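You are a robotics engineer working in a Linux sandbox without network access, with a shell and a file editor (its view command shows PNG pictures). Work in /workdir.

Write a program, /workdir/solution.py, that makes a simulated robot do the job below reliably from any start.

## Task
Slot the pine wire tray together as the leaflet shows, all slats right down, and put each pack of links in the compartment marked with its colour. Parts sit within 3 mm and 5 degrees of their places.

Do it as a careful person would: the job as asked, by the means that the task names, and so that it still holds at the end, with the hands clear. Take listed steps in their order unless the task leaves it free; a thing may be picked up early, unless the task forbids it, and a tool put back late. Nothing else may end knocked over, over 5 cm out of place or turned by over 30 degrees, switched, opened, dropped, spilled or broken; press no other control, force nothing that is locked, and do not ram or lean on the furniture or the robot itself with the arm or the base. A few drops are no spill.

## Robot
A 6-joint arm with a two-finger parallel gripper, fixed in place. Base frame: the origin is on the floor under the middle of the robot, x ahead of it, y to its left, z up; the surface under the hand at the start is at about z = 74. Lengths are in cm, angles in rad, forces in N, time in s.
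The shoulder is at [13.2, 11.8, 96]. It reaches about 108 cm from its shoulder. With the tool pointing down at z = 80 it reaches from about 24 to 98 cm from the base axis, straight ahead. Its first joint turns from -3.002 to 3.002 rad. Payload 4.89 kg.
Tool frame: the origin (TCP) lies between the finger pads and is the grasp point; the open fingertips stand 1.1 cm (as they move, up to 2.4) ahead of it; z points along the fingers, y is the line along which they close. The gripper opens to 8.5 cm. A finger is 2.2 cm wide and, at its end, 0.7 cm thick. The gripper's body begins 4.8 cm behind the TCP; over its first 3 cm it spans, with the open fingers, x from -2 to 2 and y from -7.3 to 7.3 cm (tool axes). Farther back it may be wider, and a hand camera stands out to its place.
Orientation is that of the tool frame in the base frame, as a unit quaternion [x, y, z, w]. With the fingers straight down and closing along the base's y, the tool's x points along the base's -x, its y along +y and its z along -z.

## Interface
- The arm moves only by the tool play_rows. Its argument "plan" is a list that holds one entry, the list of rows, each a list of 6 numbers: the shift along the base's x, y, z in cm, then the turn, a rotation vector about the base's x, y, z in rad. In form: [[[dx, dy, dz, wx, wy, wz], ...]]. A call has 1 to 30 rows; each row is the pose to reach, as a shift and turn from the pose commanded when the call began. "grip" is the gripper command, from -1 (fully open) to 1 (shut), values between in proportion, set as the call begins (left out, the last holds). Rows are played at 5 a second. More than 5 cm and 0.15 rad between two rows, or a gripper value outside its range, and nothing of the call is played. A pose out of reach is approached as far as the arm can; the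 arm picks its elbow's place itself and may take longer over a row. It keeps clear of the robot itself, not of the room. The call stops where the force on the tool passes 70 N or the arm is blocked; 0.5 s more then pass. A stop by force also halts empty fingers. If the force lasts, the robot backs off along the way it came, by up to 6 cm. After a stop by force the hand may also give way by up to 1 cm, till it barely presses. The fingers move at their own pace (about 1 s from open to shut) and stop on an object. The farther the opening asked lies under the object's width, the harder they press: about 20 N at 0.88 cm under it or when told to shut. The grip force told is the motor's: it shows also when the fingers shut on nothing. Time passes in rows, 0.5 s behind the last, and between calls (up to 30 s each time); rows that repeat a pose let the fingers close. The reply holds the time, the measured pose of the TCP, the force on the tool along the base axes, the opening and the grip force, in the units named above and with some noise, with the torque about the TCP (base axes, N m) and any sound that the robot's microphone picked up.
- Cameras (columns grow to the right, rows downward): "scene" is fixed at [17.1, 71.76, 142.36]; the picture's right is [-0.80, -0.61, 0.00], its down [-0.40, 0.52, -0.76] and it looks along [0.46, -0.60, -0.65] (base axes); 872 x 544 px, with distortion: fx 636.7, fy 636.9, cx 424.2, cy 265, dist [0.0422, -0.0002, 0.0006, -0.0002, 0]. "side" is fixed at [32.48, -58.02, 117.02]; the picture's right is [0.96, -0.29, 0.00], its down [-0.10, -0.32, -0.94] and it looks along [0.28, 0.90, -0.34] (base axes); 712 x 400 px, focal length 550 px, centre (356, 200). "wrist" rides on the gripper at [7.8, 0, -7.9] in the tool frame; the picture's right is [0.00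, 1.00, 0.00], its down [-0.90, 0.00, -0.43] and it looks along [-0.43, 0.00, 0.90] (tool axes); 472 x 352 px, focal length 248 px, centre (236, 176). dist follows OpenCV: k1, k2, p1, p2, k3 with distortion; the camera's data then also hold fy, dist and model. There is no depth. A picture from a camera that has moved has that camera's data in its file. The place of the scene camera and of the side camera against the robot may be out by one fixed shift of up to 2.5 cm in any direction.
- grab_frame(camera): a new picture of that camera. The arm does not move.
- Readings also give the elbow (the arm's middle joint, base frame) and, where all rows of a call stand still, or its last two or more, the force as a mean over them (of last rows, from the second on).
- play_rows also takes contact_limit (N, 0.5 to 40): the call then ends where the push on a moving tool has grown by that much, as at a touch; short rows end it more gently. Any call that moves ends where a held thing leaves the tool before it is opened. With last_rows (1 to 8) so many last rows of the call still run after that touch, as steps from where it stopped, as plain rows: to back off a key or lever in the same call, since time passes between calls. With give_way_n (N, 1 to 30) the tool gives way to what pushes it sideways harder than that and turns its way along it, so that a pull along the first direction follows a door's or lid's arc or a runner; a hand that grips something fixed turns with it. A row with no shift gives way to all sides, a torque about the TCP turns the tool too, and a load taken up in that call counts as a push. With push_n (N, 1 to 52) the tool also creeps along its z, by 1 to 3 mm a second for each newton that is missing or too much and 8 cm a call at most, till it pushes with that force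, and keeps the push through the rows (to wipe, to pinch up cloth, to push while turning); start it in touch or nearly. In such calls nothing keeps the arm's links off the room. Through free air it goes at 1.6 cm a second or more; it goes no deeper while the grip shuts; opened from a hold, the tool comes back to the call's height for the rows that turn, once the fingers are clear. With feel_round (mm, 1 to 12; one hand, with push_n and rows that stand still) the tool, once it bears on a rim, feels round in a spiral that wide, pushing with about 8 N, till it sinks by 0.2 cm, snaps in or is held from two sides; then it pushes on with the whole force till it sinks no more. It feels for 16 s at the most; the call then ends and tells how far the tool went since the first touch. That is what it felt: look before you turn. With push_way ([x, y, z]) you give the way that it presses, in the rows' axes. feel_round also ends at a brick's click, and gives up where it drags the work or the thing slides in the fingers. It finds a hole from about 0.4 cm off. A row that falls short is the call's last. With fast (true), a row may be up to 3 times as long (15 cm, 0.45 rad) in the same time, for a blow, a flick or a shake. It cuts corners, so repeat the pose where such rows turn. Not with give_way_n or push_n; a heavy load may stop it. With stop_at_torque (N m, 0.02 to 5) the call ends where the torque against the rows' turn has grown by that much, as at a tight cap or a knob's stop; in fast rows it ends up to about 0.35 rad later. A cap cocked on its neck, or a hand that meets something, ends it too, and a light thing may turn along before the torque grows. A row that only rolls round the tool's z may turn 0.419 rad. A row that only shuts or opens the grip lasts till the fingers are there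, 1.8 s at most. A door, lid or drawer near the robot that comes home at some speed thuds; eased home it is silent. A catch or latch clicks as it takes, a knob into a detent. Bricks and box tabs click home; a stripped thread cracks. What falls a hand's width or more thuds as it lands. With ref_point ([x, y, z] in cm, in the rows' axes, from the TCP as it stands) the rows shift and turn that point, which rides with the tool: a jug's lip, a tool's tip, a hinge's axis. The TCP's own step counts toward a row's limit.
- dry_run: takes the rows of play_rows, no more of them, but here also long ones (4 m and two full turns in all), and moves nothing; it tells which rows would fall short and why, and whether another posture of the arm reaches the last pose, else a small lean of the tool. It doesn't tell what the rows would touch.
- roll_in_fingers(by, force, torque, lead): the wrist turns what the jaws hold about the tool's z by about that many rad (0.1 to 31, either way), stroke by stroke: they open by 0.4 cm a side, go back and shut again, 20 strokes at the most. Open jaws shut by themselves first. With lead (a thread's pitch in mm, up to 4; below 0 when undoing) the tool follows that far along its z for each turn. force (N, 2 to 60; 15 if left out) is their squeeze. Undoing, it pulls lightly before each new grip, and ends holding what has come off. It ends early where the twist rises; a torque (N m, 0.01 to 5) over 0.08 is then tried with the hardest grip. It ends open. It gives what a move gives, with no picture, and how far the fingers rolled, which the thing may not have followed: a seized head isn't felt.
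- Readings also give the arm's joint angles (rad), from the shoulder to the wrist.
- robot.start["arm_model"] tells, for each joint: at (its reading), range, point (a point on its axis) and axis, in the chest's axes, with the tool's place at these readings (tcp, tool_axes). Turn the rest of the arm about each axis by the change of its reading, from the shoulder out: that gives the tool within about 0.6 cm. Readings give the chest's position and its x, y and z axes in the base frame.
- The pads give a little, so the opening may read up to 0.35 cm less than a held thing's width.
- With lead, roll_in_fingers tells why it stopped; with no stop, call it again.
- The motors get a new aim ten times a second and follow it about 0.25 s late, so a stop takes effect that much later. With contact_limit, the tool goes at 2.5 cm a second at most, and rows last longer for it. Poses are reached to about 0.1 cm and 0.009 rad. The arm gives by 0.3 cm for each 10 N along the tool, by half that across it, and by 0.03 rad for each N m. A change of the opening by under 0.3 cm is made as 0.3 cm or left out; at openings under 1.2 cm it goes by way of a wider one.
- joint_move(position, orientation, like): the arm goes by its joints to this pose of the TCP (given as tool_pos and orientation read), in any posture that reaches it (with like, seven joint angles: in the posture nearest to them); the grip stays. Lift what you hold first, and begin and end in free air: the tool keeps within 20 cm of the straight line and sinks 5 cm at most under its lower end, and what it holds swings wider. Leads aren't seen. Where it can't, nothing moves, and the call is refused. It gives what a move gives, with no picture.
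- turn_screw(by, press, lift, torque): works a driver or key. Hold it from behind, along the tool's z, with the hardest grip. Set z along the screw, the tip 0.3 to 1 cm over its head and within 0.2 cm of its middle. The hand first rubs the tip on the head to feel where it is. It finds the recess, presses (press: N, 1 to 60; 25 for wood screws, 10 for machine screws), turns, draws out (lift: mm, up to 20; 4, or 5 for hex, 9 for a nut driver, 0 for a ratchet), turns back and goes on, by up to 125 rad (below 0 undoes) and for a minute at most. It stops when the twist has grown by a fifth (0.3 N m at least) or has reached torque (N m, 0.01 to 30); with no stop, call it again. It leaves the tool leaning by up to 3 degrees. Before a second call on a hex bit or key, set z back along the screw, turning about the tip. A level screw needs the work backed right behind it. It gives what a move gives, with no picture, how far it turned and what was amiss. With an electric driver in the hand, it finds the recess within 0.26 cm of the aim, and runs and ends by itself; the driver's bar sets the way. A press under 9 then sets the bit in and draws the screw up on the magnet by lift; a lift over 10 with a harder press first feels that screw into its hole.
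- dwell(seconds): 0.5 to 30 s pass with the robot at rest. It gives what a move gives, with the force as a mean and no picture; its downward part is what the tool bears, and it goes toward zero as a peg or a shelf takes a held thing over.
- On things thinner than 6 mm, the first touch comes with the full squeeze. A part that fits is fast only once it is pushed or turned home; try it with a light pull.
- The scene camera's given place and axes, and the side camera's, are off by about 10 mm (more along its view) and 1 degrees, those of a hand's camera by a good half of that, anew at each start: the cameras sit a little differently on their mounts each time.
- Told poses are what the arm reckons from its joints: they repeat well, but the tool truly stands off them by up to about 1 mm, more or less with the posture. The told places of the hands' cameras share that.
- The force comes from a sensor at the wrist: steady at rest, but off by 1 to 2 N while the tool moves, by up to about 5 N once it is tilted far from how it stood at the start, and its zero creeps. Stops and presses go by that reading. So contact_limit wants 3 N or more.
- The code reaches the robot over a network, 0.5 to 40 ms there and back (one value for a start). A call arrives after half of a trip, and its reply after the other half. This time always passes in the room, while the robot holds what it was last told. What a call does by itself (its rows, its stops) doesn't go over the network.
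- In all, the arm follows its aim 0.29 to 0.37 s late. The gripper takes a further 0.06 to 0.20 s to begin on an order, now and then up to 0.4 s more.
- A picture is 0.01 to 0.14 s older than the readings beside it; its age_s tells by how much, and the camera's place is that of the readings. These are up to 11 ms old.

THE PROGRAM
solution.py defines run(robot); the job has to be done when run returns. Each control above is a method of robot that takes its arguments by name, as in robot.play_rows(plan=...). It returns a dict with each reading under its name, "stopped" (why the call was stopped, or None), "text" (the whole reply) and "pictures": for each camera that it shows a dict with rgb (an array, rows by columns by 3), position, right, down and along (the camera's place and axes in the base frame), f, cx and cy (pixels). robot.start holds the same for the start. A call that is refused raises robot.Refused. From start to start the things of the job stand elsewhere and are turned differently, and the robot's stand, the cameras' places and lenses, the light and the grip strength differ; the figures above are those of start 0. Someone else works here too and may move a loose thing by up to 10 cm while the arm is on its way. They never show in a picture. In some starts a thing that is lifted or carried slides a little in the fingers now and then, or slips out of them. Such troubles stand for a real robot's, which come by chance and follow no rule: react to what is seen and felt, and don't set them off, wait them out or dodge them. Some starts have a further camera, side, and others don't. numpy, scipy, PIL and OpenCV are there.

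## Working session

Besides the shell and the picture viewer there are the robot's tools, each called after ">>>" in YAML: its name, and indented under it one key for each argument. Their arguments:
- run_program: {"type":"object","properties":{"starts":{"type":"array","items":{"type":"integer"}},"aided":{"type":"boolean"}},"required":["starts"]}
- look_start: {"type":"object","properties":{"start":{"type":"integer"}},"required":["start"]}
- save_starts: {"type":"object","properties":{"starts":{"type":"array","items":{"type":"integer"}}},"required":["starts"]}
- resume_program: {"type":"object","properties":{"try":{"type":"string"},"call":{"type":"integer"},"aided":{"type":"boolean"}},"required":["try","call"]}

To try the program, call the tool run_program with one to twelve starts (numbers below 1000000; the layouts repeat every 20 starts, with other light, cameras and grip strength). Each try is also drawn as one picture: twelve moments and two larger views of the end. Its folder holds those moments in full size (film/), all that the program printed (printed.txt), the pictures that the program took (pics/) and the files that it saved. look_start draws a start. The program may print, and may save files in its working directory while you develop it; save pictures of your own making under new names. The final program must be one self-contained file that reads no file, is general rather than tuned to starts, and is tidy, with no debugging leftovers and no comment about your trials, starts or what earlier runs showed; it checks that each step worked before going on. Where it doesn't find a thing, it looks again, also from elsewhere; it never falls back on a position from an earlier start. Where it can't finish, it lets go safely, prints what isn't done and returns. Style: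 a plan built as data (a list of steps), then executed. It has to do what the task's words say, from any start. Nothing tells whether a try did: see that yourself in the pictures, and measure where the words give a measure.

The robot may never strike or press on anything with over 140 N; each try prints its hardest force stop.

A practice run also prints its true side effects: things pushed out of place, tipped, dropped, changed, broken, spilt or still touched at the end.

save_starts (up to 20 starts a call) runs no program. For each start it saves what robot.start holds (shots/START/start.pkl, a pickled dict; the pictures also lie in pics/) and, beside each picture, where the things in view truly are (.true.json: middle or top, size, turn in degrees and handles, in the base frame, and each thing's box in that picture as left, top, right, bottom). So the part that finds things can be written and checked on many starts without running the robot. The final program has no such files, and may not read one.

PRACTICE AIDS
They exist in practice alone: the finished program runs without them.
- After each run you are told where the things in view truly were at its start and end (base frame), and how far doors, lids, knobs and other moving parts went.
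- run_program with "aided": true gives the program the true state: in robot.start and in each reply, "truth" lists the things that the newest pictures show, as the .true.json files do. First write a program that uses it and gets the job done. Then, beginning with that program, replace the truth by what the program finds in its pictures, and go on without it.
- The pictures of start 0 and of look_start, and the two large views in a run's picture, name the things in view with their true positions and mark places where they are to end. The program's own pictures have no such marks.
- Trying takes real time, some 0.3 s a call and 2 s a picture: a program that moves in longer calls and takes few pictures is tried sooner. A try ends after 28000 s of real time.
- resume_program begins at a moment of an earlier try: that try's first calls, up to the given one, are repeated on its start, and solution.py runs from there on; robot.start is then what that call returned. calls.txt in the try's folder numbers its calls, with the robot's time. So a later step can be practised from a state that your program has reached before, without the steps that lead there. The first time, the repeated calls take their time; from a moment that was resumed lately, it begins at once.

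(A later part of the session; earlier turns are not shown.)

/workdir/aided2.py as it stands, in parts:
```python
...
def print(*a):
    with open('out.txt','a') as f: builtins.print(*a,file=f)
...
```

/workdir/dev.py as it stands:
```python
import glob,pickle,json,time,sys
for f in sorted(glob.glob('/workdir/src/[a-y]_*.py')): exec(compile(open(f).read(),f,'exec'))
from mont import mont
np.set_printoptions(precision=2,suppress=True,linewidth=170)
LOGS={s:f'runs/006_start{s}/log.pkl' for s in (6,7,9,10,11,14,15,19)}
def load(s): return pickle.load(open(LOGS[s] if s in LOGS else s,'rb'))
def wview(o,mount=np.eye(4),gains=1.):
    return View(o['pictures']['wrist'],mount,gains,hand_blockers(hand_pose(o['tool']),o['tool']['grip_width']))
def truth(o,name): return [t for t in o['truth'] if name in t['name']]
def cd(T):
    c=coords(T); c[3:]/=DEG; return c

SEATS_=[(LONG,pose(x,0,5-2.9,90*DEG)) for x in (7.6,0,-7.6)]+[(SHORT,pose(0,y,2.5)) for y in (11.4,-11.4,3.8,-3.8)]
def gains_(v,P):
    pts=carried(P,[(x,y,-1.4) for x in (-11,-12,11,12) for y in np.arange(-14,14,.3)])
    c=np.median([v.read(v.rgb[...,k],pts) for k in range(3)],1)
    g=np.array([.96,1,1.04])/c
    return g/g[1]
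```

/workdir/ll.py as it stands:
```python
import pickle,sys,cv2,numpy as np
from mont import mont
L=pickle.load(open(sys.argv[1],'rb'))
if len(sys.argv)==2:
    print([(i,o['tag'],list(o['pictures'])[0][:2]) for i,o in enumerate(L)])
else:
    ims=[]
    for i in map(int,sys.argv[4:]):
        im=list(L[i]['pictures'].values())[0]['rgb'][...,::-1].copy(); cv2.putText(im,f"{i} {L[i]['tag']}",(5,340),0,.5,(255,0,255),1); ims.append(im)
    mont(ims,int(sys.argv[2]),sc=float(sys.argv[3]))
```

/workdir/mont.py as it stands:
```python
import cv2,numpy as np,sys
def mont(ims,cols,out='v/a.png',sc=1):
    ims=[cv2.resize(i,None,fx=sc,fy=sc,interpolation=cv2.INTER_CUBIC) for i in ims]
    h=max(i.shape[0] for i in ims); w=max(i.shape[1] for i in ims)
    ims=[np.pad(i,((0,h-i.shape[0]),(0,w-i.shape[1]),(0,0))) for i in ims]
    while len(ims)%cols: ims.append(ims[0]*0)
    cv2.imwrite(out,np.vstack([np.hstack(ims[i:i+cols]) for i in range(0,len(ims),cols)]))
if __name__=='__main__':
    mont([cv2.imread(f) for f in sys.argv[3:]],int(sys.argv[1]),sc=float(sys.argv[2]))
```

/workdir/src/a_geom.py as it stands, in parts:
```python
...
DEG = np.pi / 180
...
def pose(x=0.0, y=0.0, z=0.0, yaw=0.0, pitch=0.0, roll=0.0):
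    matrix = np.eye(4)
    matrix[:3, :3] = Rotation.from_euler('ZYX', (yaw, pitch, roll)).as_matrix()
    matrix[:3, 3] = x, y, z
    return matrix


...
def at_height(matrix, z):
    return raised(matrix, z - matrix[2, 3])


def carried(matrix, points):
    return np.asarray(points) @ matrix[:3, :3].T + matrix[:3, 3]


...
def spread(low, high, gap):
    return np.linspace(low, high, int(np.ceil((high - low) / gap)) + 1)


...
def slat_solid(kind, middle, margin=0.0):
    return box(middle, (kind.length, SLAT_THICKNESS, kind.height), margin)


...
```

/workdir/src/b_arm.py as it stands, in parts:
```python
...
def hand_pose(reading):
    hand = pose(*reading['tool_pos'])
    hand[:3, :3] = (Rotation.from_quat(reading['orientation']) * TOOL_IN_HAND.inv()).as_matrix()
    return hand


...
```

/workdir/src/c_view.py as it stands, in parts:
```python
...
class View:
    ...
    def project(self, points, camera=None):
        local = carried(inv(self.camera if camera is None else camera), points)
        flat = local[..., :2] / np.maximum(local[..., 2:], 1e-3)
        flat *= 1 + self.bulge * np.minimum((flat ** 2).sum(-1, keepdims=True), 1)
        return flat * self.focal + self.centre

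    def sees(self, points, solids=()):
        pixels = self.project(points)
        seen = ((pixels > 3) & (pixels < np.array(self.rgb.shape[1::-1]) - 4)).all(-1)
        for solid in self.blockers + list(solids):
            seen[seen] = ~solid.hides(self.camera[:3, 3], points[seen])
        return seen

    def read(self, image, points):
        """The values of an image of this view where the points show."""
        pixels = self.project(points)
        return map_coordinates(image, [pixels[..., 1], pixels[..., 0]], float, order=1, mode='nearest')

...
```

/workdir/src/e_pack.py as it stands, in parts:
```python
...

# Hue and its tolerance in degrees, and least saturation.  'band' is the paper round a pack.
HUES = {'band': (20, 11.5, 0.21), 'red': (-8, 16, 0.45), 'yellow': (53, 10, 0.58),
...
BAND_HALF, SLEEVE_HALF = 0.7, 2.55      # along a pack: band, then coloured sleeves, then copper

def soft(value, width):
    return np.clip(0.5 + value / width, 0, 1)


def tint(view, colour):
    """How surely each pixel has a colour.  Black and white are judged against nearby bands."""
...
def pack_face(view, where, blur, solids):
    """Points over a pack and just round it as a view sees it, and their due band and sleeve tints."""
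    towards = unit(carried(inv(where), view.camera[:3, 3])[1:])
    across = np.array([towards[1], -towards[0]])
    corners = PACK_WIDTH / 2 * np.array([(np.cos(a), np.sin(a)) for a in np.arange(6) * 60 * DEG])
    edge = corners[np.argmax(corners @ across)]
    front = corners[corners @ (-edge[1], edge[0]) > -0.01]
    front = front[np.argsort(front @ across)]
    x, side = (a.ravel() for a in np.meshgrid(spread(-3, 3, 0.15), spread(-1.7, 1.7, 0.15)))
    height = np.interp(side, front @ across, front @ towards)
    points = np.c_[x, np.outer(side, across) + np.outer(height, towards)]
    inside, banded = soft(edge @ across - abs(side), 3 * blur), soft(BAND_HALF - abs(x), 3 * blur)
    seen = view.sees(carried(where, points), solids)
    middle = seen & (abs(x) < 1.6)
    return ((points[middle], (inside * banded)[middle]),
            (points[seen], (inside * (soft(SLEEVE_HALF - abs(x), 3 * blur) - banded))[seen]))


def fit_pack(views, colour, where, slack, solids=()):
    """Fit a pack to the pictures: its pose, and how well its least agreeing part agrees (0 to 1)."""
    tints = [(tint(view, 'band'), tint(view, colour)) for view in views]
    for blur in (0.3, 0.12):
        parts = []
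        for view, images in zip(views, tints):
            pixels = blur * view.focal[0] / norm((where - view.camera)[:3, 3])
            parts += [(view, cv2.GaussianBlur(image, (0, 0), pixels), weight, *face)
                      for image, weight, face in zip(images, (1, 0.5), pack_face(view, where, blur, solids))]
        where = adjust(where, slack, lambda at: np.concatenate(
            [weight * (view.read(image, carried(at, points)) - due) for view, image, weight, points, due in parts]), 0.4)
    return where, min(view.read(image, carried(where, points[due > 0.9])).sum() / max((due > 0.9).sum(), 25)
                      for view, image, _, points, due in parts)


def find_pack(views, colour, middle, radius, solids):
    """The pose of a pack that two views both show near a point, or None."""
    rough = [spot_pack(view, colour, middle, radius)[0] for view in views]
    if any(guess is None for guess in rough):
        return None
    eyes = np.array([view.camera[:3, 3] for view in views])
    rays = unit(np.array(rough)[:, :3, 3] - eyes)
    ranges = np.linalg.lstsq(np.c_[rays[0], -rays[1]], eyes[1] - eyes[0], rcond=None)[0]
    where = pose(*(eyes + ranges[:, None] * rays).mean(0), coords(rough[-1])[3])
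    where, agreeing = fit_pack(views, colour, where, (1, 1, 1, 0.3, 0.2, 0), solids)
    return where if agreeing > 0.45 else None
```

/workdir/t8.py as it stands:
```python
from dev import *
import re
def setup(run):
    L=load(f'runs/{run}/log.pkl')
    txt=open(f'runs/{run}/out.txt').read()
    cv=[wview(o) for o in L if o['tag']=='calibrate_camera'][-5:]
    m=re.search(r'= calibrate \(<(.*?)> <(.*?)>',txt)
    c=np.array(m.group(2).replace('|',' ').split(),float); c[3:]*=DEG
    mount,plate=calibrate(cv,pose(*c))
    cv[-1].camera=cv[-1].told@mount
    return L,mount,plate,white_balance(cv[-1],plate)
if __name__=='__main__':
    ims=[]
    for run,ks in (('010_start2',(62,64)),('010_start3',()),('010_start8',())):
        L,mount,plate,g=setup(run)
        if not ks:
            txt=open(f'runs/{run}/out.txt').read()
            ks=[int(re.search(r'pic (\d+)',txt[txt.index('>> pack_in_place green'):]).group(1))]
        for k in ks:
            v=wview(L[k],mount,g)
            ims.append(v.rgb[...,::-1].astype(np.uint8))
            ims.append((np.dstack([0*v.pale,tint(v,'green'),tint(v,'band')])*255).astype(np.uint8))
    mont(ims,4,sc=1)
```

>>> run_program:
  starts: [0,1]
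  aided: true

```text
start 0: the program ran to its end; ended at 93 s after 46 calls; force stops 0; side effects: tray long1 is still touched; picture: runs/011_start0/film.png
truly, at the start (base frame, cm): long notched slat middle [64.5, 41.0, 77.9], turned 0.0 degrees; long notched slat middle [64.5, 45.5, 77.9], turned 0.0 degrees; long notched slat middle [64.5, 50.0, 77.9], turned 0.0 degrees; short notched slat middle [64.5, 3.0, 77.5], turned -90.0 degrees; short notched slat middle [64.5, -1.0, 77.5], turned -90.0 degrees; short notched slat middle [64.5, -5.0, 77.5], turned -90.0 degrees; short notched slat middle [64.5, -9.0, 77.5], turned -90.0 degrees; red link pack middle [52.5, 18.5, 76.1], turned 0.0 degrees; blue link pack middle [46.6, 30.6, 75.1], turned 89.0 degrees; black link pack middle [45.1, 23.2, 75.1], turned 71.0 degrees; green link pack middle [52.5, 8.5, 76.1], turned 0.0 degrees; white link pack middle [52.5, 28.5, 76.1], turned 0.0 degrees; yellow link pack middle [52.5, 13.5, 76.1], turned 0.0 degrees; white face plate middle [74.0, -49.5, 75.7], turned -90.0 degrees
truly, at the end (base frame, cm): long notched slat middle [75.6, 21.0, 78.5], turned 90.0 degrees; long notched slat middle [64.5, 45.5, 77.9], turned 0.0 degrees; long notched slat middle [64.5, 50.0, 77.9], turned 0.0 degrees; short notched slat middle [64.5, 3.0, 77.5], turned -90.0 degrees; short notched slat middle [64.5, -1.0, 77.5], turned -90.0 degrees; short notched slat middle [64.5, -5.0, 77.5], turned -90.0 degrees; short notched slat middle [64.5, -9.0, 77.5], turned -90.0 degrees; red link pack middle [52.5, 18.5, 76.1], turned 0.0 degrees; blue link pack middle [46.6, 30.6, 75.1], turned 89.0 degrees; black link pack middle [45.1, 23.2, 75.1], turned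 71.0 degrees; green link pack middle [52.5, 8.5, 76.1], turned 0.0 degrees; white link pack middle [52.5, 28.5, 76.1], turned 0.0 degrees; yellow link pack middle [52.5, 13.5, 76.1], turned 0.0 degrees; grooved pine floor middle [68.0, 21.0, 75.7], turned -90.0 degrees; tray kit board middle [64.5, 21.0, 75.3], turned -90.0 degrees; wire tray leaflet middle [96.1, 10.8, 87.3], turned -99.0 degrees
Traceback (most recent call last):
  File "solution.py", line 1068, in run
    try: _run(_Robot(robot))
         ~~~~^^^^^^^^^^^^^^^
  File "solution.py", line 1104, in _exp
    for x in (7.6,0,-7.6): trials(LONG,pose(x,0,2.1,90*DEG),offs if x==-7.6 else [])
                           ~~~~~~^^^^^^^^^^^^^^^^^^^^^^^^^^^^^^^^^^^^^^^^^^^^^^^^^^^
  File "solution.py", line 1095, in trials
    arm.play([pose(r*min(1,k/3,(20-k)/3)*np.cos(k*np.pi/6),r*min(1,k/3,(20-k)/3)*np.sin(k*np.pi/6))@c for k in range(1,21)]+[c],push_n=10,push_way=[0,0,-1])
    ~~~~~~~~^^^^^^^^^^^^^^^^^^^^^^^^^^^^^^^^^^^^^^^^^^^^^^^^^^^^^^^^^^^^^^^^^^^^^^^^^^^^^^^^^^^^^^^^^^^^^^^^^^^^^^^^^^^^^^^^^^^^^^^^^^^^^^^^^^^^^^^^^^^^^^^^
  File "solution.py", line 202, in play
    self.reading = self.robot.play_rows(plan=[np.array(rows).tolist()], **options)
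                   ~~~~~~~~~~~~~~~~~~~~^^^^^^^^^^^^^^^^^^^^^^^^^^^^^^^^^^^^^^^^^^^
  File "solution.py", line 1038, in play_rows
    _p(f"      #{s.n} t={o['t']} {_f(hand_pose(o))} F{o['contact_force']} M{o['moment']} w{o['grip_width']}",{a:round(b,2) for a,b in k.items() if a!='plan'},(o['stopped'] or '')[:60],*[l for l in o['text'].split('\n') if 'sound' in l or 'hear' in l])
                                                                                                                ~~~~~^^^^^
TypeError: type list doesn't define __round__ method

sim t 92.8 pics 15 real 94

start 1: the program ran to its end; ended at 383 s after 233 calls; force stops 0; side effects: tray long2 is still touched; tray cross2 is still touched; picture: runs/011_start1/film.png
truly, at the start (base frame, cm): long notched slat middle [69.5, 41.0, 77.9], turned 0.0 degrees; long notched slat middle [69.5, 45.5, 77.9], turned 0.0 degrees; long notched slat middle [69.5, 50.0, 77.9], turned 0.0 degrees; short notched slat middle [69.5, 3.0, 77.5], turned -90.0 degrees; short notched slat middle [69.5, -1.0, 77.5], turned -90.0 degrees; short notched slat middle [69.5, -5.0, 77.5], turned -90.0 degrees; short notched slat middle [69.5, -9.0, 77.5], turned -90.0 degrees; red link pack middle [57.5, 18.5, 76.1], turned 0.0 degrees; blue link pack middle [53.1, 34.8, 76.1], turned 55.0 degrees; black link pack middle [51.3, 22.0, 75.1], turned 83.0 degrees; green link pack middle [57.5, 8.5, 76.1], turned 0.0 degrees; white link pack middle [57.5, 28.5, 76.1], turned 0.0 degrees; yellow link pack middle [57.5, 13.5, 76.1], turned 0.0 degrees; grooved pine floor middle [73.0, 21.0, 75.7], turned -90.0 degrees; tray kit board middle [69.5, 21.0, 75.3], turned -90.0 degrees
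truly, at the end (base frame, cm): long notched slat middle [80.6, 21.1, 78.5], turned 91.0 degrees; long notched slat middle [73.0, 21.0, 78.5], turned -89.0 degrees; long notched slat middle [65.4, 20.9, 78.5], turned 91.0 degrees; short notched slat middle [72.9, 32.4, 78.9], turned -89.0 degrees; short notched slat middle [73.0, 9.6, 80.2], turned -89.0 degrees; short notched slat middle [69.5, -5.0, 77.5], turned -90.0 degrees; short notched slat middle [69.5, -9.0, 77.5], turned -90.0 degrees; red link pack middle [57.5, 18.5, 76.1], turned 0.0 degrees; blue link pack middle [53.1, 34.8, 76.1], turned 55.0 degrees; black link pack middle [51.3, 22.0, 75.1], turned 83.0 degrees; green link pack middle [57.5, 8.5, 76.1], turned 0.0 degrees; white link pack middle [57.5, 28.5, 76.1], turned 0.0 degrees; yellow link pack middle [57.5, 13.5, 76.1], turned 0.0 degrees; grooved pine floor middle [73.1, 21.0, 75.7], turned -89.0 degrees; tray kit board middle [69.5, 21.0, 75.3], turned -90.0 degrees; wire tray leaflet middle [104.7, 11.0, 87.3], turned -75.0 degrees
Traceback (most recent call last):
  File "solution.py", line 1068, in run
    try: _run(_Robot(robot))
         ~~~~^^^^^^^^^^^^^^^
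  File "solution.py", line 1106, in _exp
    trials(SHORT,pose(0,-11.4,2.5),offs)
    ~~~~~~^^^^^^^^^^^^^^^^^^^^^^^^^^^^^^
  File "solution.py", line 1095, in trials
    arm.play([pose(r*min(1,k/3,(20-k)/3)*np.cos(k*np.pi/6),r*min(1,k/3,(20-k)/3)*np.sin(k*np.pi/6))@c for k in range(1,21)]+[c],push_n=10,push_way=[0,0,-1])
    ~~~~~~~~^^^^^^^^^^^^^^^^^^^^^^^^^^^^^^^^^^^^^^^^^^^^^^^^^^^^^^^^^^^^^^^^^^^^^^^^^^^^^^^^^^^^^^^^^^^^^^^^^^^^^^^^^^^^^^^^^^^^^^^^^^^^^^^^^^^^^^^^^^^^^^^^
  File "solution.py", line 202, in play
    self.reading = self.robot.play_rows(plan=[np.array(rows).tolist()], **options)
                   ~~~~~~~~~~~~~~~~~~~~^^^^^^^^^^^^^^^^^^^^^^^^^^^^^^^^^^^^^^^^^^^
  File "solution.py", line 1038, in play_rows
    _p(f"      #{s.n} t={o['t']} {_f(hand_pose(o))} F{o['contact_force']} M{o['moment']} w{o['grip_width']}",{a:round(b,2) for a,b in k.items() if a!='plan'},(o['stopped'] or '')[:60],*[l for l in o['text'].split('\n') if 'sound' in l or 'hear' in l])
                                                                                                                ~~~~~^^^^^
TypeError: type list doesn't define __round__ method

sim t 383.0 pics 45 real 445
```

```bash
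cd /workdir && sed -i "s/{a:round(b,2) for a,b in k.items() if a!='plan'}/{a:round(b,2) for a,b in k.items() if a not in ('plan','push_way')}/" src/z_devtail.py; grep -h "RES\|TEXT" runs/011_start1/out.txt | cut -c1-260; tail -4 runs/011_start0/out.txt | cut -c1-200;  tail -3 runs/011_start1/out.txt | cut -c1-200
```

```text
RES long  (0, 0, 0) B [0.01] F [0.1, 0.0, -0.1] dxy [ 0.02 -0.02] dt 2.5 tray <72.97 21.01 76.31|0.1 0.0 0.0> stopped in row 9: the force on the tool changed by as much a
RES long  (0, 0, 0) B [0.03] F [-0.4, -0.4, -1.1] dxy [0.01 0.01] dt 2.3 tray <73.01 21.03 76.31|0.0 0.0 0.0> stopped in row 9: the force on the tool changed by as much a
RES long  (0.15, 0, 0) A [ 0.4  -0.19] F [-5.5, 0.4, 25.6] dxy [ 0.05 -0.  ] dt 5.0 tray <72.99 21.02 76.31|0.1 0.0 0.0> 
RES long  (0.15, 0, 0) B [-0.18] F [-0.3, -0.1, 2.9] dxy [ 0.   -0.03] dt 2.5 tray <72.99 21.06 76.31|0.0 0.0 0.0> 
RES long  (0.15, 0, 0) C [-0.19] F [0.8, 0.2, 1.4] dxy [0.03 0.01] dt 2.5 tray <72.97 21.06 76.31|0.1 0.0 0.0> 
RES long  (0, 0.15, 0) A [-0.2 -0.3] F [-2.6, -2.4, 24.3] dxy [ 0.15 -0.08] dt 4.7 tray <72.95 21.07 76.31|0.1 0.0 0.0> 
RES long  (0, 0.15, 0) B [0.05] F [0.2, -0.3, -0.9] dxy [0.09 0.05] dt 2.1 tray <72.89 21.08 76.31|0.1 0.0 0.0> stopped in row 8: the force on the tool changed by as much a
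RES long  (0, 0.15, 0) C [-0.22] F [3.1, -0.5, 1.6] dxy [ 0.1  -0.05] dt 2.4 tray <72.92 21.07 76.31|-0.0 0.0 0.0> 
RES long  (-0.27, 0, 0) A [-0.15 -0.68] F [-2.9, 0.7, 15.3] dxy [0.01 0.11] dt 4.7 tray <72.84 21.08 76.31|-0.0 0.0 0.0> 
RES long  (-0.27, 0, 0) B [-0.14] F [0.2, 2.4, 3.1] dxy [0.01 0.11] dt 2.4 tray <72.82 21.03 76.31|0.1 0.0 0.0> 
RES long  (-0.27, 0, 0) C [-0.14] F [0.3, 2.9, 2.8] dxy [0.02 0.04] dt 2.5 tray <72.85 21.04 76.31|0.1 0.0 0.0> 
RES long  (0, -0.27, 0) A [ 0.09 -0.17] F [-5.4, 0.9, 25.9] dxy [0.06 0.02] dt 4.9 tray <72.85 21.02 76.31|0.1 0.0 0.0> 
RES long  (0, -0.27, 0) B [-0.19] F [-0.7, 0.0, 0.7] dxy [-0.    0.02] dt 2.5 tray <72.84 21.04 76.31|0.1 0.0 0.0> 
RES long  (0, -0.27, 0) C [-0.17] F [0.2, -1.0, 2.0] dxy [-0.05  0.02] dt 2.5 tray <72.85 21.02 76.31|0.1 0.0 0.0> 
RES long  (0.2, 0.2, 0.5) A [-0.19 -0.56] F [-0.9, 1.8, 16.0] dxy [0.11 0.05] dt 4.7 tray <72.84 21.03 76.31|0.2 0.0 0.0> 
RES long  (0.2, 0.2, 0.5) B [-0.27] F [0.3, -0.5, -1.0] dxy [ 0.01 -0.06] dt 2.5 tray <72.88 21.03 76.31|-0.0 0.0 0.0> 
RES long  (0.2, 0.2, 0.5) C [-0.25] F [0.2, 0.6, -0.6] dxy [0.08 0.05] dt 2.4 tray <72.85 21.02 76.31|0.2 0.0 0.0> 
RES long  (0, 0, 1) A [-0.3  -0.87] F [-4.6, -3.5, 11.5] dxy [ 0.   -0.08] dt 4.7 tray <72.88 21.01 76.31|0.1 0.0 0.0> 
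RES long  (0, 0, 1) B [-0.25] F [-0.2, 0.0, 0.2] dxy [0.06 0.07] dt 2.5 tray <72.88 21.03 76.31|0.1 0.0 0.0> 
RES long  (0, 0, 1) C [-0.25] F [-0.2, 0.4, 0.4] dxy [0.01 0.01] dt 2.5 tray <72.85 21.03 76.31|0.2 0.0 0.0> 
RES long  (0.15, -0.15, -0.7) A [-0.31 -0.42] F [-5.4, -0.1, 23.0] dxy [ 0.09 -0.01] dt 4.7 tray <72.87 21.02 76.31|0.1 0.0 0.0> 
RES long  (0.15, -0.15, -0.7) B [-0.28] F [0.8, 0.4, -0.1] dxy [ 0.01 -0.05] dt 2.4 tray <72.89 21.04 76.31|0.1 0.0 0.0> 
RES long  (0.15, -0.15, -0.7) C [-0.26] F [-0.3, 0.2, -0.2] dxy [-0.03  0.  ] dt 2.4 tray <72.84 21.02 76.31|0.3 0.0 0.0> 
RES long  (0, 0, 0) B [-0.33] F [0.1, -0.4, -0.7] dxy [0.07 0.04] dt 2.5 tray <72.88 21.03 76.31|0.1 0.0 0.0> 
RES short (0, 0, 0) B [-0.09] F [-2.5, -0.7, 5.0] dxy [-0.01  0.02] dt 6.0 tray <72.92 21.03 76.31|0.3 0.0 0.0> 
RES short (0.15, 0, 0) A [2.09 0.63] F [-4.6, -2.0, 4.0] dxy [ 0.07 -0.06] dt 7.8 tray <72.89 21.05 76.31|0.2 0.0 0.0> stopped in row 18: the force on the tool changed by as much 
   = fit_edges (<68.00 20.99 76.40|0.3 0.0 0.0> 0.75)
   = slat_in_hand <0.00 0.00 -2.00|0.0 0.0 0.0>
      #44 t=85.9 <75.63 21.04 82.29|90.2 -0.1 0.2> F[-0.1, 0.1, 0.0] M[-0.03, -0.01, 0.01] w0.59 {} 
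      #45 t=88.0 <75.62 20.96 80.81|90.2 -0.3 0.3> F[0.1, 0.1, 0.7] M[-0.08, -0.03, 0.0] w0.59 {'contact_limit': 6} stopped in row 8: the force on the tool changed by as much a
   = slat_in_hand <1.59 0.00 -1.91|0.0 10.0 0.0>
      #231 t=374.4 <71.45 9.58 86.39|0.8 -10.0 0.0> F[-0.8, 0.1, -1.2] M[-0.13, -0.09, 0.04] w0.59 {} 
      #232 t=378.1 <71.41 9.60 82.45|0.8 -9.9 0.0> F[-0.3, -0.1, -1.6] M[-0.09, -0.02, 0.03] w0.59 {'contact_limit': 6} stopped in row 16: the force on the tool changed by as much 
```

```bash
cd /workdir && cat > mk_setup.py <<'E'
from t8 import *
import os
S=pickle.load(open('S.pkl','rb')) if os.path.exists('S.pkl') else {}
for d in sorted(glob.glob('runs/0*_start*')):
    run=d[5:]
    if run<'009' or run in S or not os.path.exists(d+'/log.pkl'): continue
    try: S[run]=setup(run)[1:]
    except Exception as e: print(run,e)
pickle.dump(S,open('S.pkl','wb'))
E
python mk_setup.py; cat > an2.py <<'E'
from dev import *
# spontaneous moves of packs / plate
for d in sorted(glob.glob('runs/'+sys.argv[1]+'_start*')):
    L=load(d+'/log.pkl'); last={}
    for k,o in enumerate(L):
        H=hand_pose(o['tool'])
        for t in o.get('truth') or []:
            if 'pack' in t['name'] or 'floor' in t['name']:
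                c=np.array(t['centre']); p=last.get(t['name'])
                if p is not None and norm(c-p[0])>0.8 and c[2]<77 and p[0][2]<77: print(d,t['name'],p[1],p[0],'->',k,o['tag'],c)
                last[t['name']]=c,k
E
python an2.py '0[01][0-9]' 2>&1 | tail -30
```

```text
Traceback (most recent call last):
  File "/workdir/an2.py", line 4, in <module>
    L=load(d+'/log.pkl'); last={}
  File "/workdir/dev.py", line 6, in load
    def load(s): return pickle.load(open(LOGS[s] if s in LOGS else s,'rb'))
                                    ~~~~^^^^^^^^^^^^^^^^^^^^^^^^^^^^^^^^^^
FileNotFoundError: [Errno 2] No such file or directory: 'runs/002_start17/log.pkl'
```

```bash
cd /workdir && for r in 005 006 009 010; do python an2.py $r 2>&1 | tail -14; done; cat > t9.py <<'E'
from dev import *
S=pickle.load(open('S.pkl','rb'))
def tp(t): return pose(*t['centre'],t['yaw']*DEG)
def err(w,t):
    d=cd(inv(tp(t))@w); d[3]=(d[3]+90)%180-90; return np.r_[d[:4],cd(w)[4]]
rng=np.random.default_rng(0)
R={}
for run in S:
    if not run.startswith(('009','010')): continue
    L=load(f'runs/{run}/log.pkl'); mount,plate,g=S[run]
    solids=[slat_solid(k,plate@s) for k,s in SEATS_]
    import re
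    txt=open(f'runs/{run}/out.txt').read()
    for col,k in re.findall(r'>> pack_in_place (\w+)\n(?:.*\n)*?.* pic (\d+)',txt):
        o=L[int(k)]; t=truth(o,col+' link')
        if not t or abs(t[0]['centre'][2]-77.5)>.15: continue
        w,a=fit_pack([wview(o,mount,g)],col,at_height(tp(t[0]),plate[2,3]+1.125)@pose(*rng.normal(0,.15,2),0,rng.normal(0,.04)),(1,1,0,.3,0,0),solids)
        R.setdefault(('in',col),[]).append(np.r_[err(w,t[0]),a])
    for col,k in re.findall(r'>> locate_pack (\w+)\n(?:.*\n)*?.* pic (\d+)',txt):
        k=int(k); t=truth(L[k],col+' link')
        if L[k]['tag']!='locate_pack' or not t or t[0]['centre'][2]>77: continue
        w=find_pack([wview(o,mount,g) for o in L[k:k+2]],col,t[0]['centre'],5,solids)
        if w is None: print('none',run,col,k); continue
        if t[0]['tilt']>2 and abs(t[0]['tilt']-60)>2 and abs(t[0]['tilt']-120)>2 and t[0]['tilt']<178: print(run,col,t[0],err(w,t[0])); continue
        R.setdefault(('two',col),[]).append(np.r_[err(w,t[0]),0])
for k in sorted(R):
    r=np.array(R[k]); print(k,len(r),'mean',r.mean(0),'max',abs(r).max(0)[:5],'min a',r[:,5].min().round(2))
E
python t9.py
```

```text
Traceback (most recent call last):
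  File "/workdir/an2.py", line 6, in <module>
    H=hand_pose(o['tool'])
                ~^^^^^^^^
KeyError: 'tool'
runs/006_start10 grooved pine floor 47 [73.  21.  75.7] -> 48 black over [77.4 17.4 75.7]
runs/009_start0 blue link pack 61 [46.6 30.6 75.1] -> 62 locate_pack [52.6 31.  76.1]
runs/010_start1 black link pack 71 [51.3 22.  75.1] -> 72 locate_pack [57.3 22.8 76.1]
runs/010_start12 grooved pine floor 45 [83.  21.  75.7] -> 46 slat_in_hand [83.7 20.5 75.7]
runs/010_start16 yellow link pack 48 [66.7 13.3 75.8] -> 49 locate_pack [72.9  1.1 76.1]
runs/010_start2 blue link pack 67 [63.2 45.6 76.1] -> 68 survey [60.6 45.7 76.1]
runs/010_start2 black link pack 67 [55.6 35.4 75.1] -> 68 survey [ 1.2 32.3  1.1]
runs/010_start3 green link pack 65 [57.5  8.5 76.1] -> 66 check_pack_still_there [57.  17.1 76.1]
runs/010_start5 yellow link pack 48 [67.5  3.5 76.1] -> 49 locate_pack [67.6 -8.8 76.1]
runs/010_start8 grooved pine floor 67 [88.2 26.  75.7] -> 68 survey [91.  29.4 75.7]
010_start16 yellow {'name': 'yellow link pack', 'centre': [66.7, 13.3, 75.8], 'size': [5.8, 2.6, 2.2], 'yaw': -25.0, 'tilt': 16, 'foot_top_z': [73.8, 77.8]} [  0.16   0.1   -0.14   0.81 -18.92]
('in', 'black') 5 mean [ 0.   -0.    0.    0.01  0.    0.91] max [0.1  0.03 0.06 0.59 0.  ] min a 0.89
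('in', 'blue') 5 mean [-0.01 -0.01  0.    0.03  0.    0.93] max [0.06 0.11 0.06 0.6  0.  ] min a 0.92
('in', 'green') 8 mean [-0.01  0.01 -0.01  2.45  0.    0.78] max [0.07 0.12 0.08 4.92 0.  ] min a 0.67
('in', 'red') 9 mean [ 0.02 -0.01 -0.01  0.27  0.    0.95] max [0.08 0.1  0.08 0.97 0.  ] min a 0.93
('in', 'white') 9 mean [ 0.03 -0.01 -0.01  0.5   0.    0.71] max [0.08 0.04 0.08 1.4  0.  ] min a 0.59
('in', 'yellow') 9 mean [-0.   -0.07 -0.01  0.19  0.    0.85] max [0.08 0.16 0.08 0.98 0.  ] min a 0.82
('two', 'black') 6 mean [ 0.02 -0.02 -0.04 -0.01 -0.72  0.  ] max [0.08 0.06 0.11 1.06 3.87] min a 0.0
('two', 'blue') 6 mean [ 0.03 -0.01 -0.08 -0.01  2.86  0.  ] max [0.1  0.05 0.1  0.58 4.27] min a 0.0
('two', 'green') 9 mean [-0.06 -0.01 -0.11  0.28  3.85  0.  ] max [0.23 0.05 0.19 2.33 5.3 ] min a 0.0
('two', 'red') 9 mean [ 0.01  0.01 -0.05  0.15 -0.23  0.  ] max [0.11 0.05 0.1  0.32 0.82] min a 0.0
('two', 'white') 9 mean [-0.01 -0.04 -0.04 -0.17  1.16  0.  ] max [0.09 0.12 0.15 0.41 1.88] min a 0.0
('two', 'yellow') 10 mean [-0.04  0.01 -0.1   0.1   2.88  0.  ] max [0.14 0.08 0.17 0.52 4.61] min a 0.0
```

```bash
cd /workdir && grep -A8 "^black above" runs/006_start10/out.txt | cut -c1-170; python - <<'E'
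from dev import *
L=load(10)
for k in (47,48): print(k,L[k]['tag'],[(t['name'][:7],t['centre'],t['yaw']) for t in L[k]['truth'] if 'slat' in t['name'] or 'floor' in t['name']])
E
python ll.py runs/006_start10/log.pkl 4 1 44 45 48 49
```

```text
47 black grip [('long no', [80.6, 21.0, 78.5], 90.0), ('long no', [73.0, 21.0, 78.5], 90.0), ('long no', [66.0, 25.7, 79.3], 76.0), ('short n', [74.0, 32.4, 83.0], -90.0), ('short n', [73.0, 9.6, 78.9], -90.0), ('short n', [73.2, 24.8, 83.2], -90.0), ('short n', [73.1, 17.2, 83.0], -90.0), ('grooved', [73.0, 21.0, 75.7], -90.0)]
48 black over [('long no', [85.8, 16.5, 82.1], 87.0), ('long no', [78.3, 15.9, 82.5], 86.0), ('long no', [75.6, 21.8, 76.7], 81.0), ('short n', [70.3, 23.4, 81.8], -31.0), ('short n', [77.6, 4.9, 79.5], -86.0), ('short n', [78.6, 18.9, 85.3], -86.0), ('short n', [78.6, 10.7, 85.4], -86.0), ('grooved', [77.4, 17.4, 75.7], -91.0)]
```

View /workdir/v/a.png

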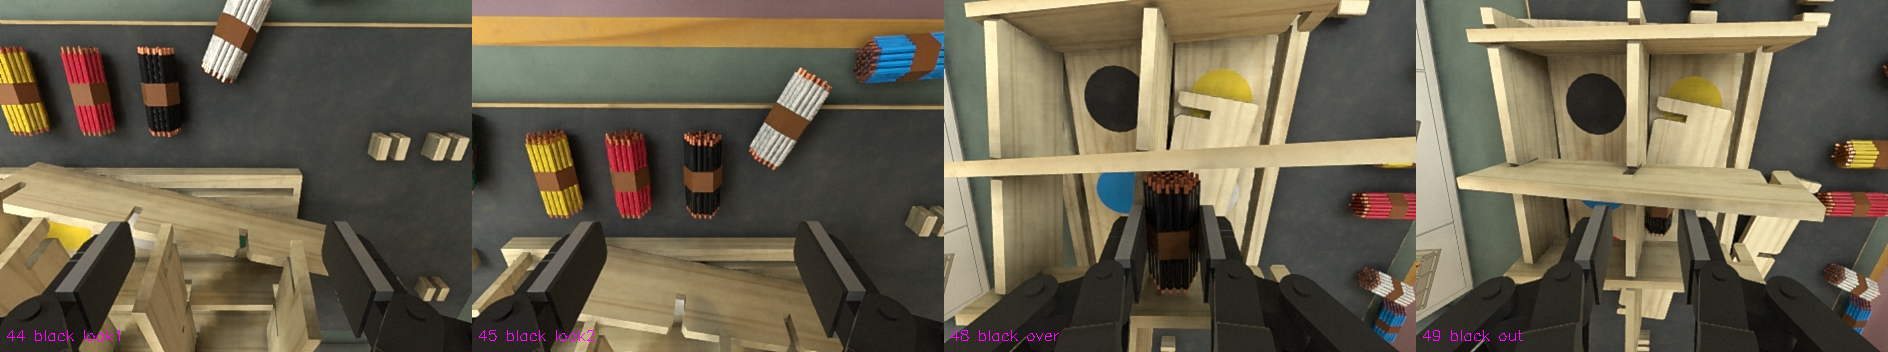

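```bash
cd /workdir && cp src/e_pack.py e_pack_old.py && python - <<'E'
p='src/e_pack.py'; s=open(p).read()
a=s.index("    inside, banded ="); b=s.index("def fit_pack")
s=s[:a]+'''    inside = soft(edge @ across - abs(side), 3 * blur)
    sleeved = soft(SLEEVE_HALF - abs(x), 3 * blur) - soft(BAND_HALF - abs(x), 3 * blur)
    seen = view.sees(carried(where, points), solids)
    core = seen & (inside > CORE)           # what lies beside a sleeve may be the dot of its colour
    return (points[seen], (inside * (1 - sleeved))[seen]), (points[core], (inside*sleeved)[core])


'''+s[b:]
s=s.replace("spread(-3, 3, 0.15)","spread(-2.8, 2.8, 0.15)")
s=s.replace("def soft(","import os\nCORE=float(os.environ.get('CORE',.9))\ndef soft(")
open(p,'w').write(s)
E
(CORE=0.99 python t9.py > o1.txt &  CORE=-1 python t9.py > o2.txt; wait); cut -c1-150 o1.txt o2.txt
```

```text
010_start16 yellow {'name': 'yellow link pack', 'centre': [66.7, 13.3, 75.8], 'size': [5.8, 2.6, 2.2], 'yaw': -25.0, 'tilt': 16, 'foot_top_z': [73.8, 
('in', 'black') 5 mean [ 0.   -0.    0.    0.06  0.    0.92] max [0.1  0.03 0.06 0.6  0.  ] min a 0.9
('in', 'blue') 5 mean [ 0.   -0.    0.   -0.23  0.    0.92] max [0.07 0.1  0.06 0.51 0.  ] min a 0.9
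('in', 'green') 8 mean [ 0.   -0.01 -0.01  0.05  0.    0.79] max [0.06 0.09 0.08 0.68 0.  ] min a 0.68
('in', 'red') 9 mean [ 0.03 -0.01 -0.01  0.14  0.    0.95] max [0.08 0.09 0.08 0.77 0.  ] min a 0.92
('in', 'white') 9 mean [ 0.03 -0.01 -0.01  0.27  0.    0.73] max [0.07 0.05 0.08 0.99 0.  ] min a 0.6
('in', 'yellow') 9 mean [ 0.01 -0.04 -0.01  0.22  0.    0.86] max [0.07 0.11 0.08 0.8  0.  ] min a 0.82
('two', 'black') 6 mean [ 0.06 -0.02 -0.2   0.14  5.34  0.  ] max [ 0.18  0.07  0.25  0.54 10.63] min a 0.0
('two', 'blue') 6 mean [ 0.02 -0.02 -0.04 -1.15 -1.17  0.  ] max [0.06 0.06 0.1  2.   1.85] min a 0.0
('two', 'green') 9 mean [-0.04 -0.01 -0.13 -0.09  2.75  0.  ] max [0.2  0.05 0.19 0.9  3.82] min a 0.0
('two', 'red') 9 mean [-0.01  0.01 -0.06  0.04  1.21  0.  ] max [0.13 0.06 0.1  0.39 2.01] min a 0.0
('two', 'white') 9 mean [-0.03 -0.02 -0.08 -0.4   3.    0.  ] max [0.11 0.1  0.14 0.8  3.99] min a 0.0
('two', 'yellow') 10 mean [-0.01  0.01 -0.06 -0.24  0.74  0.  ] max [0.12 0.07 0.1  0.48 3.27] min a 0.0
010_start16 yellow {'name': 'yellow link pack', 'centre': [66.7, 13.3, 75.8], 'size': [5.8, 2.6, 2.2], 'yaw': -25.0, 'tilt': 16, 'foot_top_z': [73.8, 
('in', 'black') 5 mean [ 0.   -0.    0.    0.06  0.    0.92] max [0.1  0.03 0.06 0.59 0.  ] min a 0.9
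('in', 'blue') 5 mean [ 0.   -0.01  0.   -0.21  0.    0.92] max [0.07 0.1  0.06 0.49 0.  ] min a 0.9
('in', 'green') 8 mean [ 0.   -0.   -0.01  0.09  0.    0.79] max [0.06 0.1  0.08 0.62 0.  ] min a 0.68
('in', 'red') 9 mean [ 0.03 -0.01 -0.01  0.1   0.    0.95] max [0.08 0.1  0.08 0.74 0.  ] min a 0.92
('in', 'white') 9 mean [ 0.03 -0.01 -0.01  0.25  0.    0.73] max [0.07 0.04 0.08 0.9  0.  ] min a 0.6
('in', 'yellow') 9 mean [ 0.01 -0.04 -0.01  0.25  0.    0.86] max [0.07 0.12 0.08 0.85 0.  ] min a 0.82
('two', 'black') 6 mean [ 0.05 -0.03 -0.2   0.26  4.7   0.  ] max [0.13 0.07 0.26 0.91 9.4 ] min a 0.0
('two', 'blue') 6 mean [ 0.02 -0.01 -0.02 -0.38 -1.48  0.  ] max [0.06 0.05 0.06 1.14 2.37] min a 0.0
('two', 'green') 9 mean [-0.04 -0.01 -0.11  0.07  2.42  0.  ] max [0.19 0.05 0.19 1.11 3.21] min a 0.0
('two', 'red') 9 mean [-0.    0.01 -0.06  0.23  0.87  0.  ] max [0.13 0.05 0.1  0.39 1.71] min a 0.0
('two', 'white') 9 mean [-0.03 -0.03 -0.07 -0.29  2.51  0.  ] max [0.11 0.11 0.15 0.43 3.12] min a 0.0
('two', 'yellow') 10 mean [-0.01  0.01 -0.08 -0.01  0.69  0.  ] max [0.11 0.08 0.13 0.36 2.7 ] min a 0.0
```

```bash
cd /workdir && cat > t10.py <<'E'
from dev import *
import re
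S=pickle.load(open('S.pkl','rb'))
ims=[]
for run,col in (('010_start1','black'),('010_start5','black'),('010_start13','black'),('010_start2','green')):
    L=load(f'runs/{run}/log.pkl'); mount,plate,g=S[run]
    txt=open(f'runs/{run}/out.txt').read()
    k=int(re.search(r'>> locate_pack '+col+r'\n(?:.*\n)*?.* pic (\d+)',txt).group(1))
    t=truth(L[k],col+' link')[0]; vs=[wview(o,mount,g) for o in L[k:k+2]]
    w=find_pack(vs,col,t['centre'],5,[]); print(t,cd(w))
    for v in vs:
        c=v.project(w[:3,3]).astype(int); sl=np.s_[max(c[1]-60,0):c[1]+60,c[0]-55:c[0]+55]
        ims+=[v.rgb[...,::-1].astype(np.uint8)[sl],(np.dstack([0*v.pale,tint(v,col),tint(v,'band')])*255).astype(np.uint8)[sl]]
mont(ims,8,sc=2)
E
CORE=-1 python t10.py
```

```text
{'name': 'black link pack', 'centre': [51.3, 22.0, 75.1], 'size': [5.8, 2.6, 2.2], 'yaw': 83.0, 'tilt': 0, 'foot_top_z': [74.0, 76.2]} [ 51.35  22.09  75.   -96.69   7.26   0.01]
{'name': 'black link pack', 'centre': [60.5, 11.2, 75.1], 'size': [5.8, 2.6, 2.2], 'yaw': 112.0, 'tilt': 0, 'foot_top_z': [74.0, 76.2]} [ 60.52  11.35  74.84 -67.09   6.06  -0.02]
{'name': 'black link pack', 'centre': [62.5, 18.5, 76.1], 'size': [5.8, 2.6, 2.2], 'yaw': 0.0, 'tilt': 0, 'foot_top_z': [75.0, 77.2]} [62.45 18.51 75.87  0.24  9.4  -0.02]
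{'name': 'green link pack', 'centre': [62.5, 18.5, 76.1], 'size': [5.8, 2.6, 2.2], 'yaw': 0.0, 'tilt': 0, 'foot_top_z': [75.0, 77.2]} [62.42 18.48 75.97  0.04  2.84  0.  ]
```

View /workdir/v/a.png

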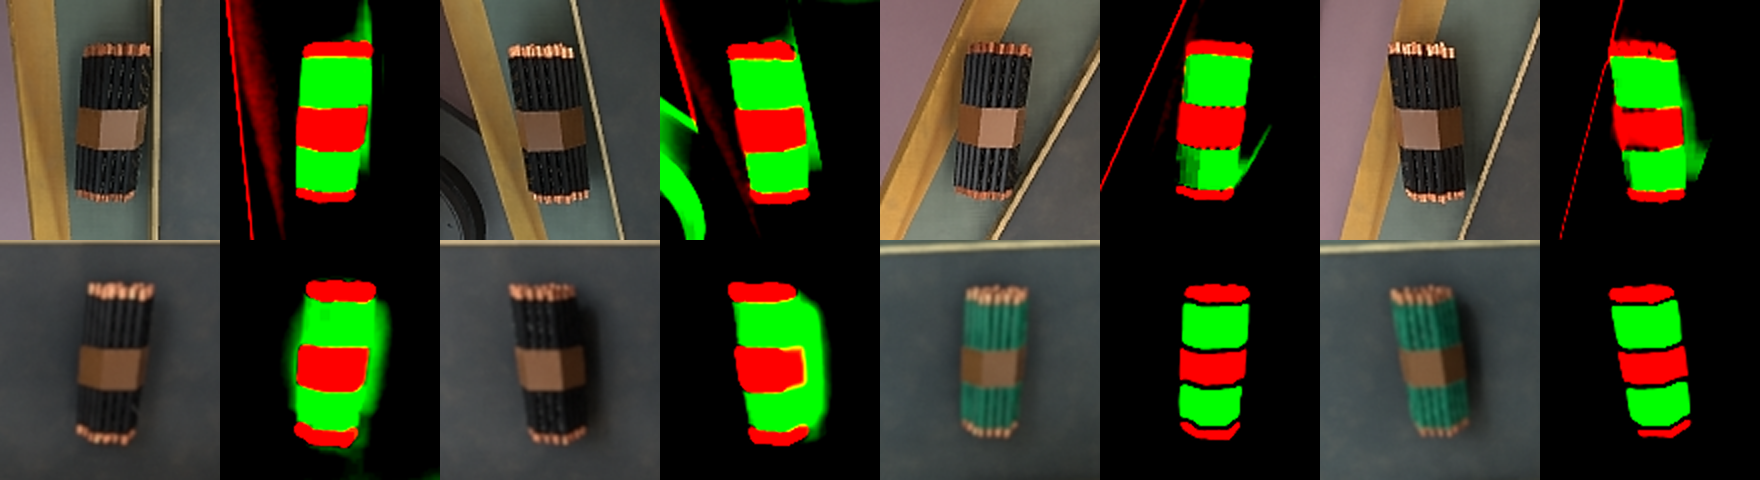

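```bash
cd /workdir && python - <<'E'
p='src/e_pack.py'; s=open(p).read()
a=s.index("    core = seen"); b=s.index("def fit_pack")
s=s[:a]+'''    return points[seen], ((inside * (1 - sleeved))[seen], (inside * sleeved)[seen])


'''+s[b:]
s=s.replace("import os\nCORE=float(os.environ.get('CORE',.9))\n","")
s=s.replace('''            parts += [(view, cv2.GaussianBlur(image, (0, 0), pixels), weight, *face)
                      for image, weight, face in zip(images, (1, 0.5), pack_face(view, where, blur, solids))]
''','''            points, dues = pack_face(view, where, blur, solids)
            parts += [(view, cv2.GaussianBlur(image, (0, 0), pixels), weight, points, due)
                      for image, weight, due in zip(images, (1, 0.5), dues)]
''')
s=s.replace("(1, 1, 1, 0.3, 0.2, 0)","(1, 1, 1, 0.3, 0, 0)").replace("'band' is the paper round a pack.","'band' is a pack's paper and its copper.")
open(p,'w').write(s)
E
python t9.py | cut -c1-220
```

```text
010_start16 yellow {'name': 'yellow link pack', 'centre': [66.7, 13.3, 75.8], 'size': [5.8, 2.6, 2.2], 'yaw': -25.0, 'tilt': 16, 'foot_top_z': [73.8, 77.8]} [-0.08  0.11 -0.1  -1.19  0.  ]
('in', 'black') 5 mean [ 0.   -0.    0.    0.06  0.    0.92] max [0.1  0.03 0.06 0.59 0.  ] min a 0.9
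('in', 'blue') 5 mean [ 0.   -0.01  0.   -0.21  0.    0.92] max [0.07 0.1  0.06 0.49 0.  ] min a 0.9
('in', 'green') 8 mean [ 0.   -0.   -0.01  0.09  0.    0.79] max [0.06 0.1  0.08 0.62 0.  ] min a 0.68
('in', 'red') 9 mean [ 0.03 -0.01 -0.01  0.1   0.    0.95] max [0.08 0.1  0.08 0.74 0.  ] min a 0.92
('in', 'white') 9 mean [ 0.03 -0.01 -0.01  0.25  0.    0.73] max [0.07 0.04 0.08 0.9  0.  ] min a 0.6
('in', 'yellow') 9 mean [ 0.01 -0.04 -0.01  0.25  0.    0.86] max [0.07 0.12 0.08 0.85 0.  ] min a 0.82
('two', 'black') 6 mean [ 0.02 -0.02 -0.27  0.18  0.    0.  ] max [0.08 0.08 0.34 1.09 0.  ] min a 0.0
('two', 'blue') 6 mean [ 0.03 -0.01 -0.01 -0.36  0.    0.  ] max [0.08 0.06 0.06 1.16 0.  ] min a 0.0
('two', 'green') 9 mean [-0.01 -0.01 -0.15  0.03  0.    0.  ] max [0.15 0.05 0.22 0.41 0.  ] min a 0.0
('two', 'red') 9 mean [ 0.01  0.01 -0.07  0.22  0.    0.  ] max [0.1  0.05 0.11 0.38 0.  ] min a 0.0
('two', 'white') 9 mean [ 0.02 -0.03 -0.11 -0.29  0.    0.  ] max [0.06 0.11 0.19 0.44 0.  ] min a 0.0
('two', 'yellow') 10 mean [ 0.01  0.01 -0.09  0.    0.    0.  ] max [0.08 0.08 0.16 0.33 0.  ] min a 0.0
```

```bash
cd /workdir && cat > t11.py <<'E'
from dev import *
S=pickle.load(open('S.pkl','rb'))
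def pine(view):
    hue, saturation, value = view.hsv
    return soft(24 - abs(hue - 52), 8) * soft(0.5 - saturation, 0.08) * soft(value * saturation - 6 - 0.03 * value, 6)
ims=[]
for run,k in (('010_start15',31),('010_start10',23),('010_start6',19),('010_start6',23),('010_start12',32),('010_start13',7),('010_start2',10),('010_start3',7),('010_start8',12),('010_start5',7),('010_start16',7),('010_start17',12)):
    L=load(f'runs/{run}/log.pkl'); mount,plate,g=S[run]
    v=wview(L[k],mount,g)
    ims+=[v.rgb[...,::-1].astype(np.uint8),np.dstack([pine(v)*255]*3).astype(np.uint8)]
mont(ims,6,sc=.66)
E
python t11.py
```

```text
(no output)
```

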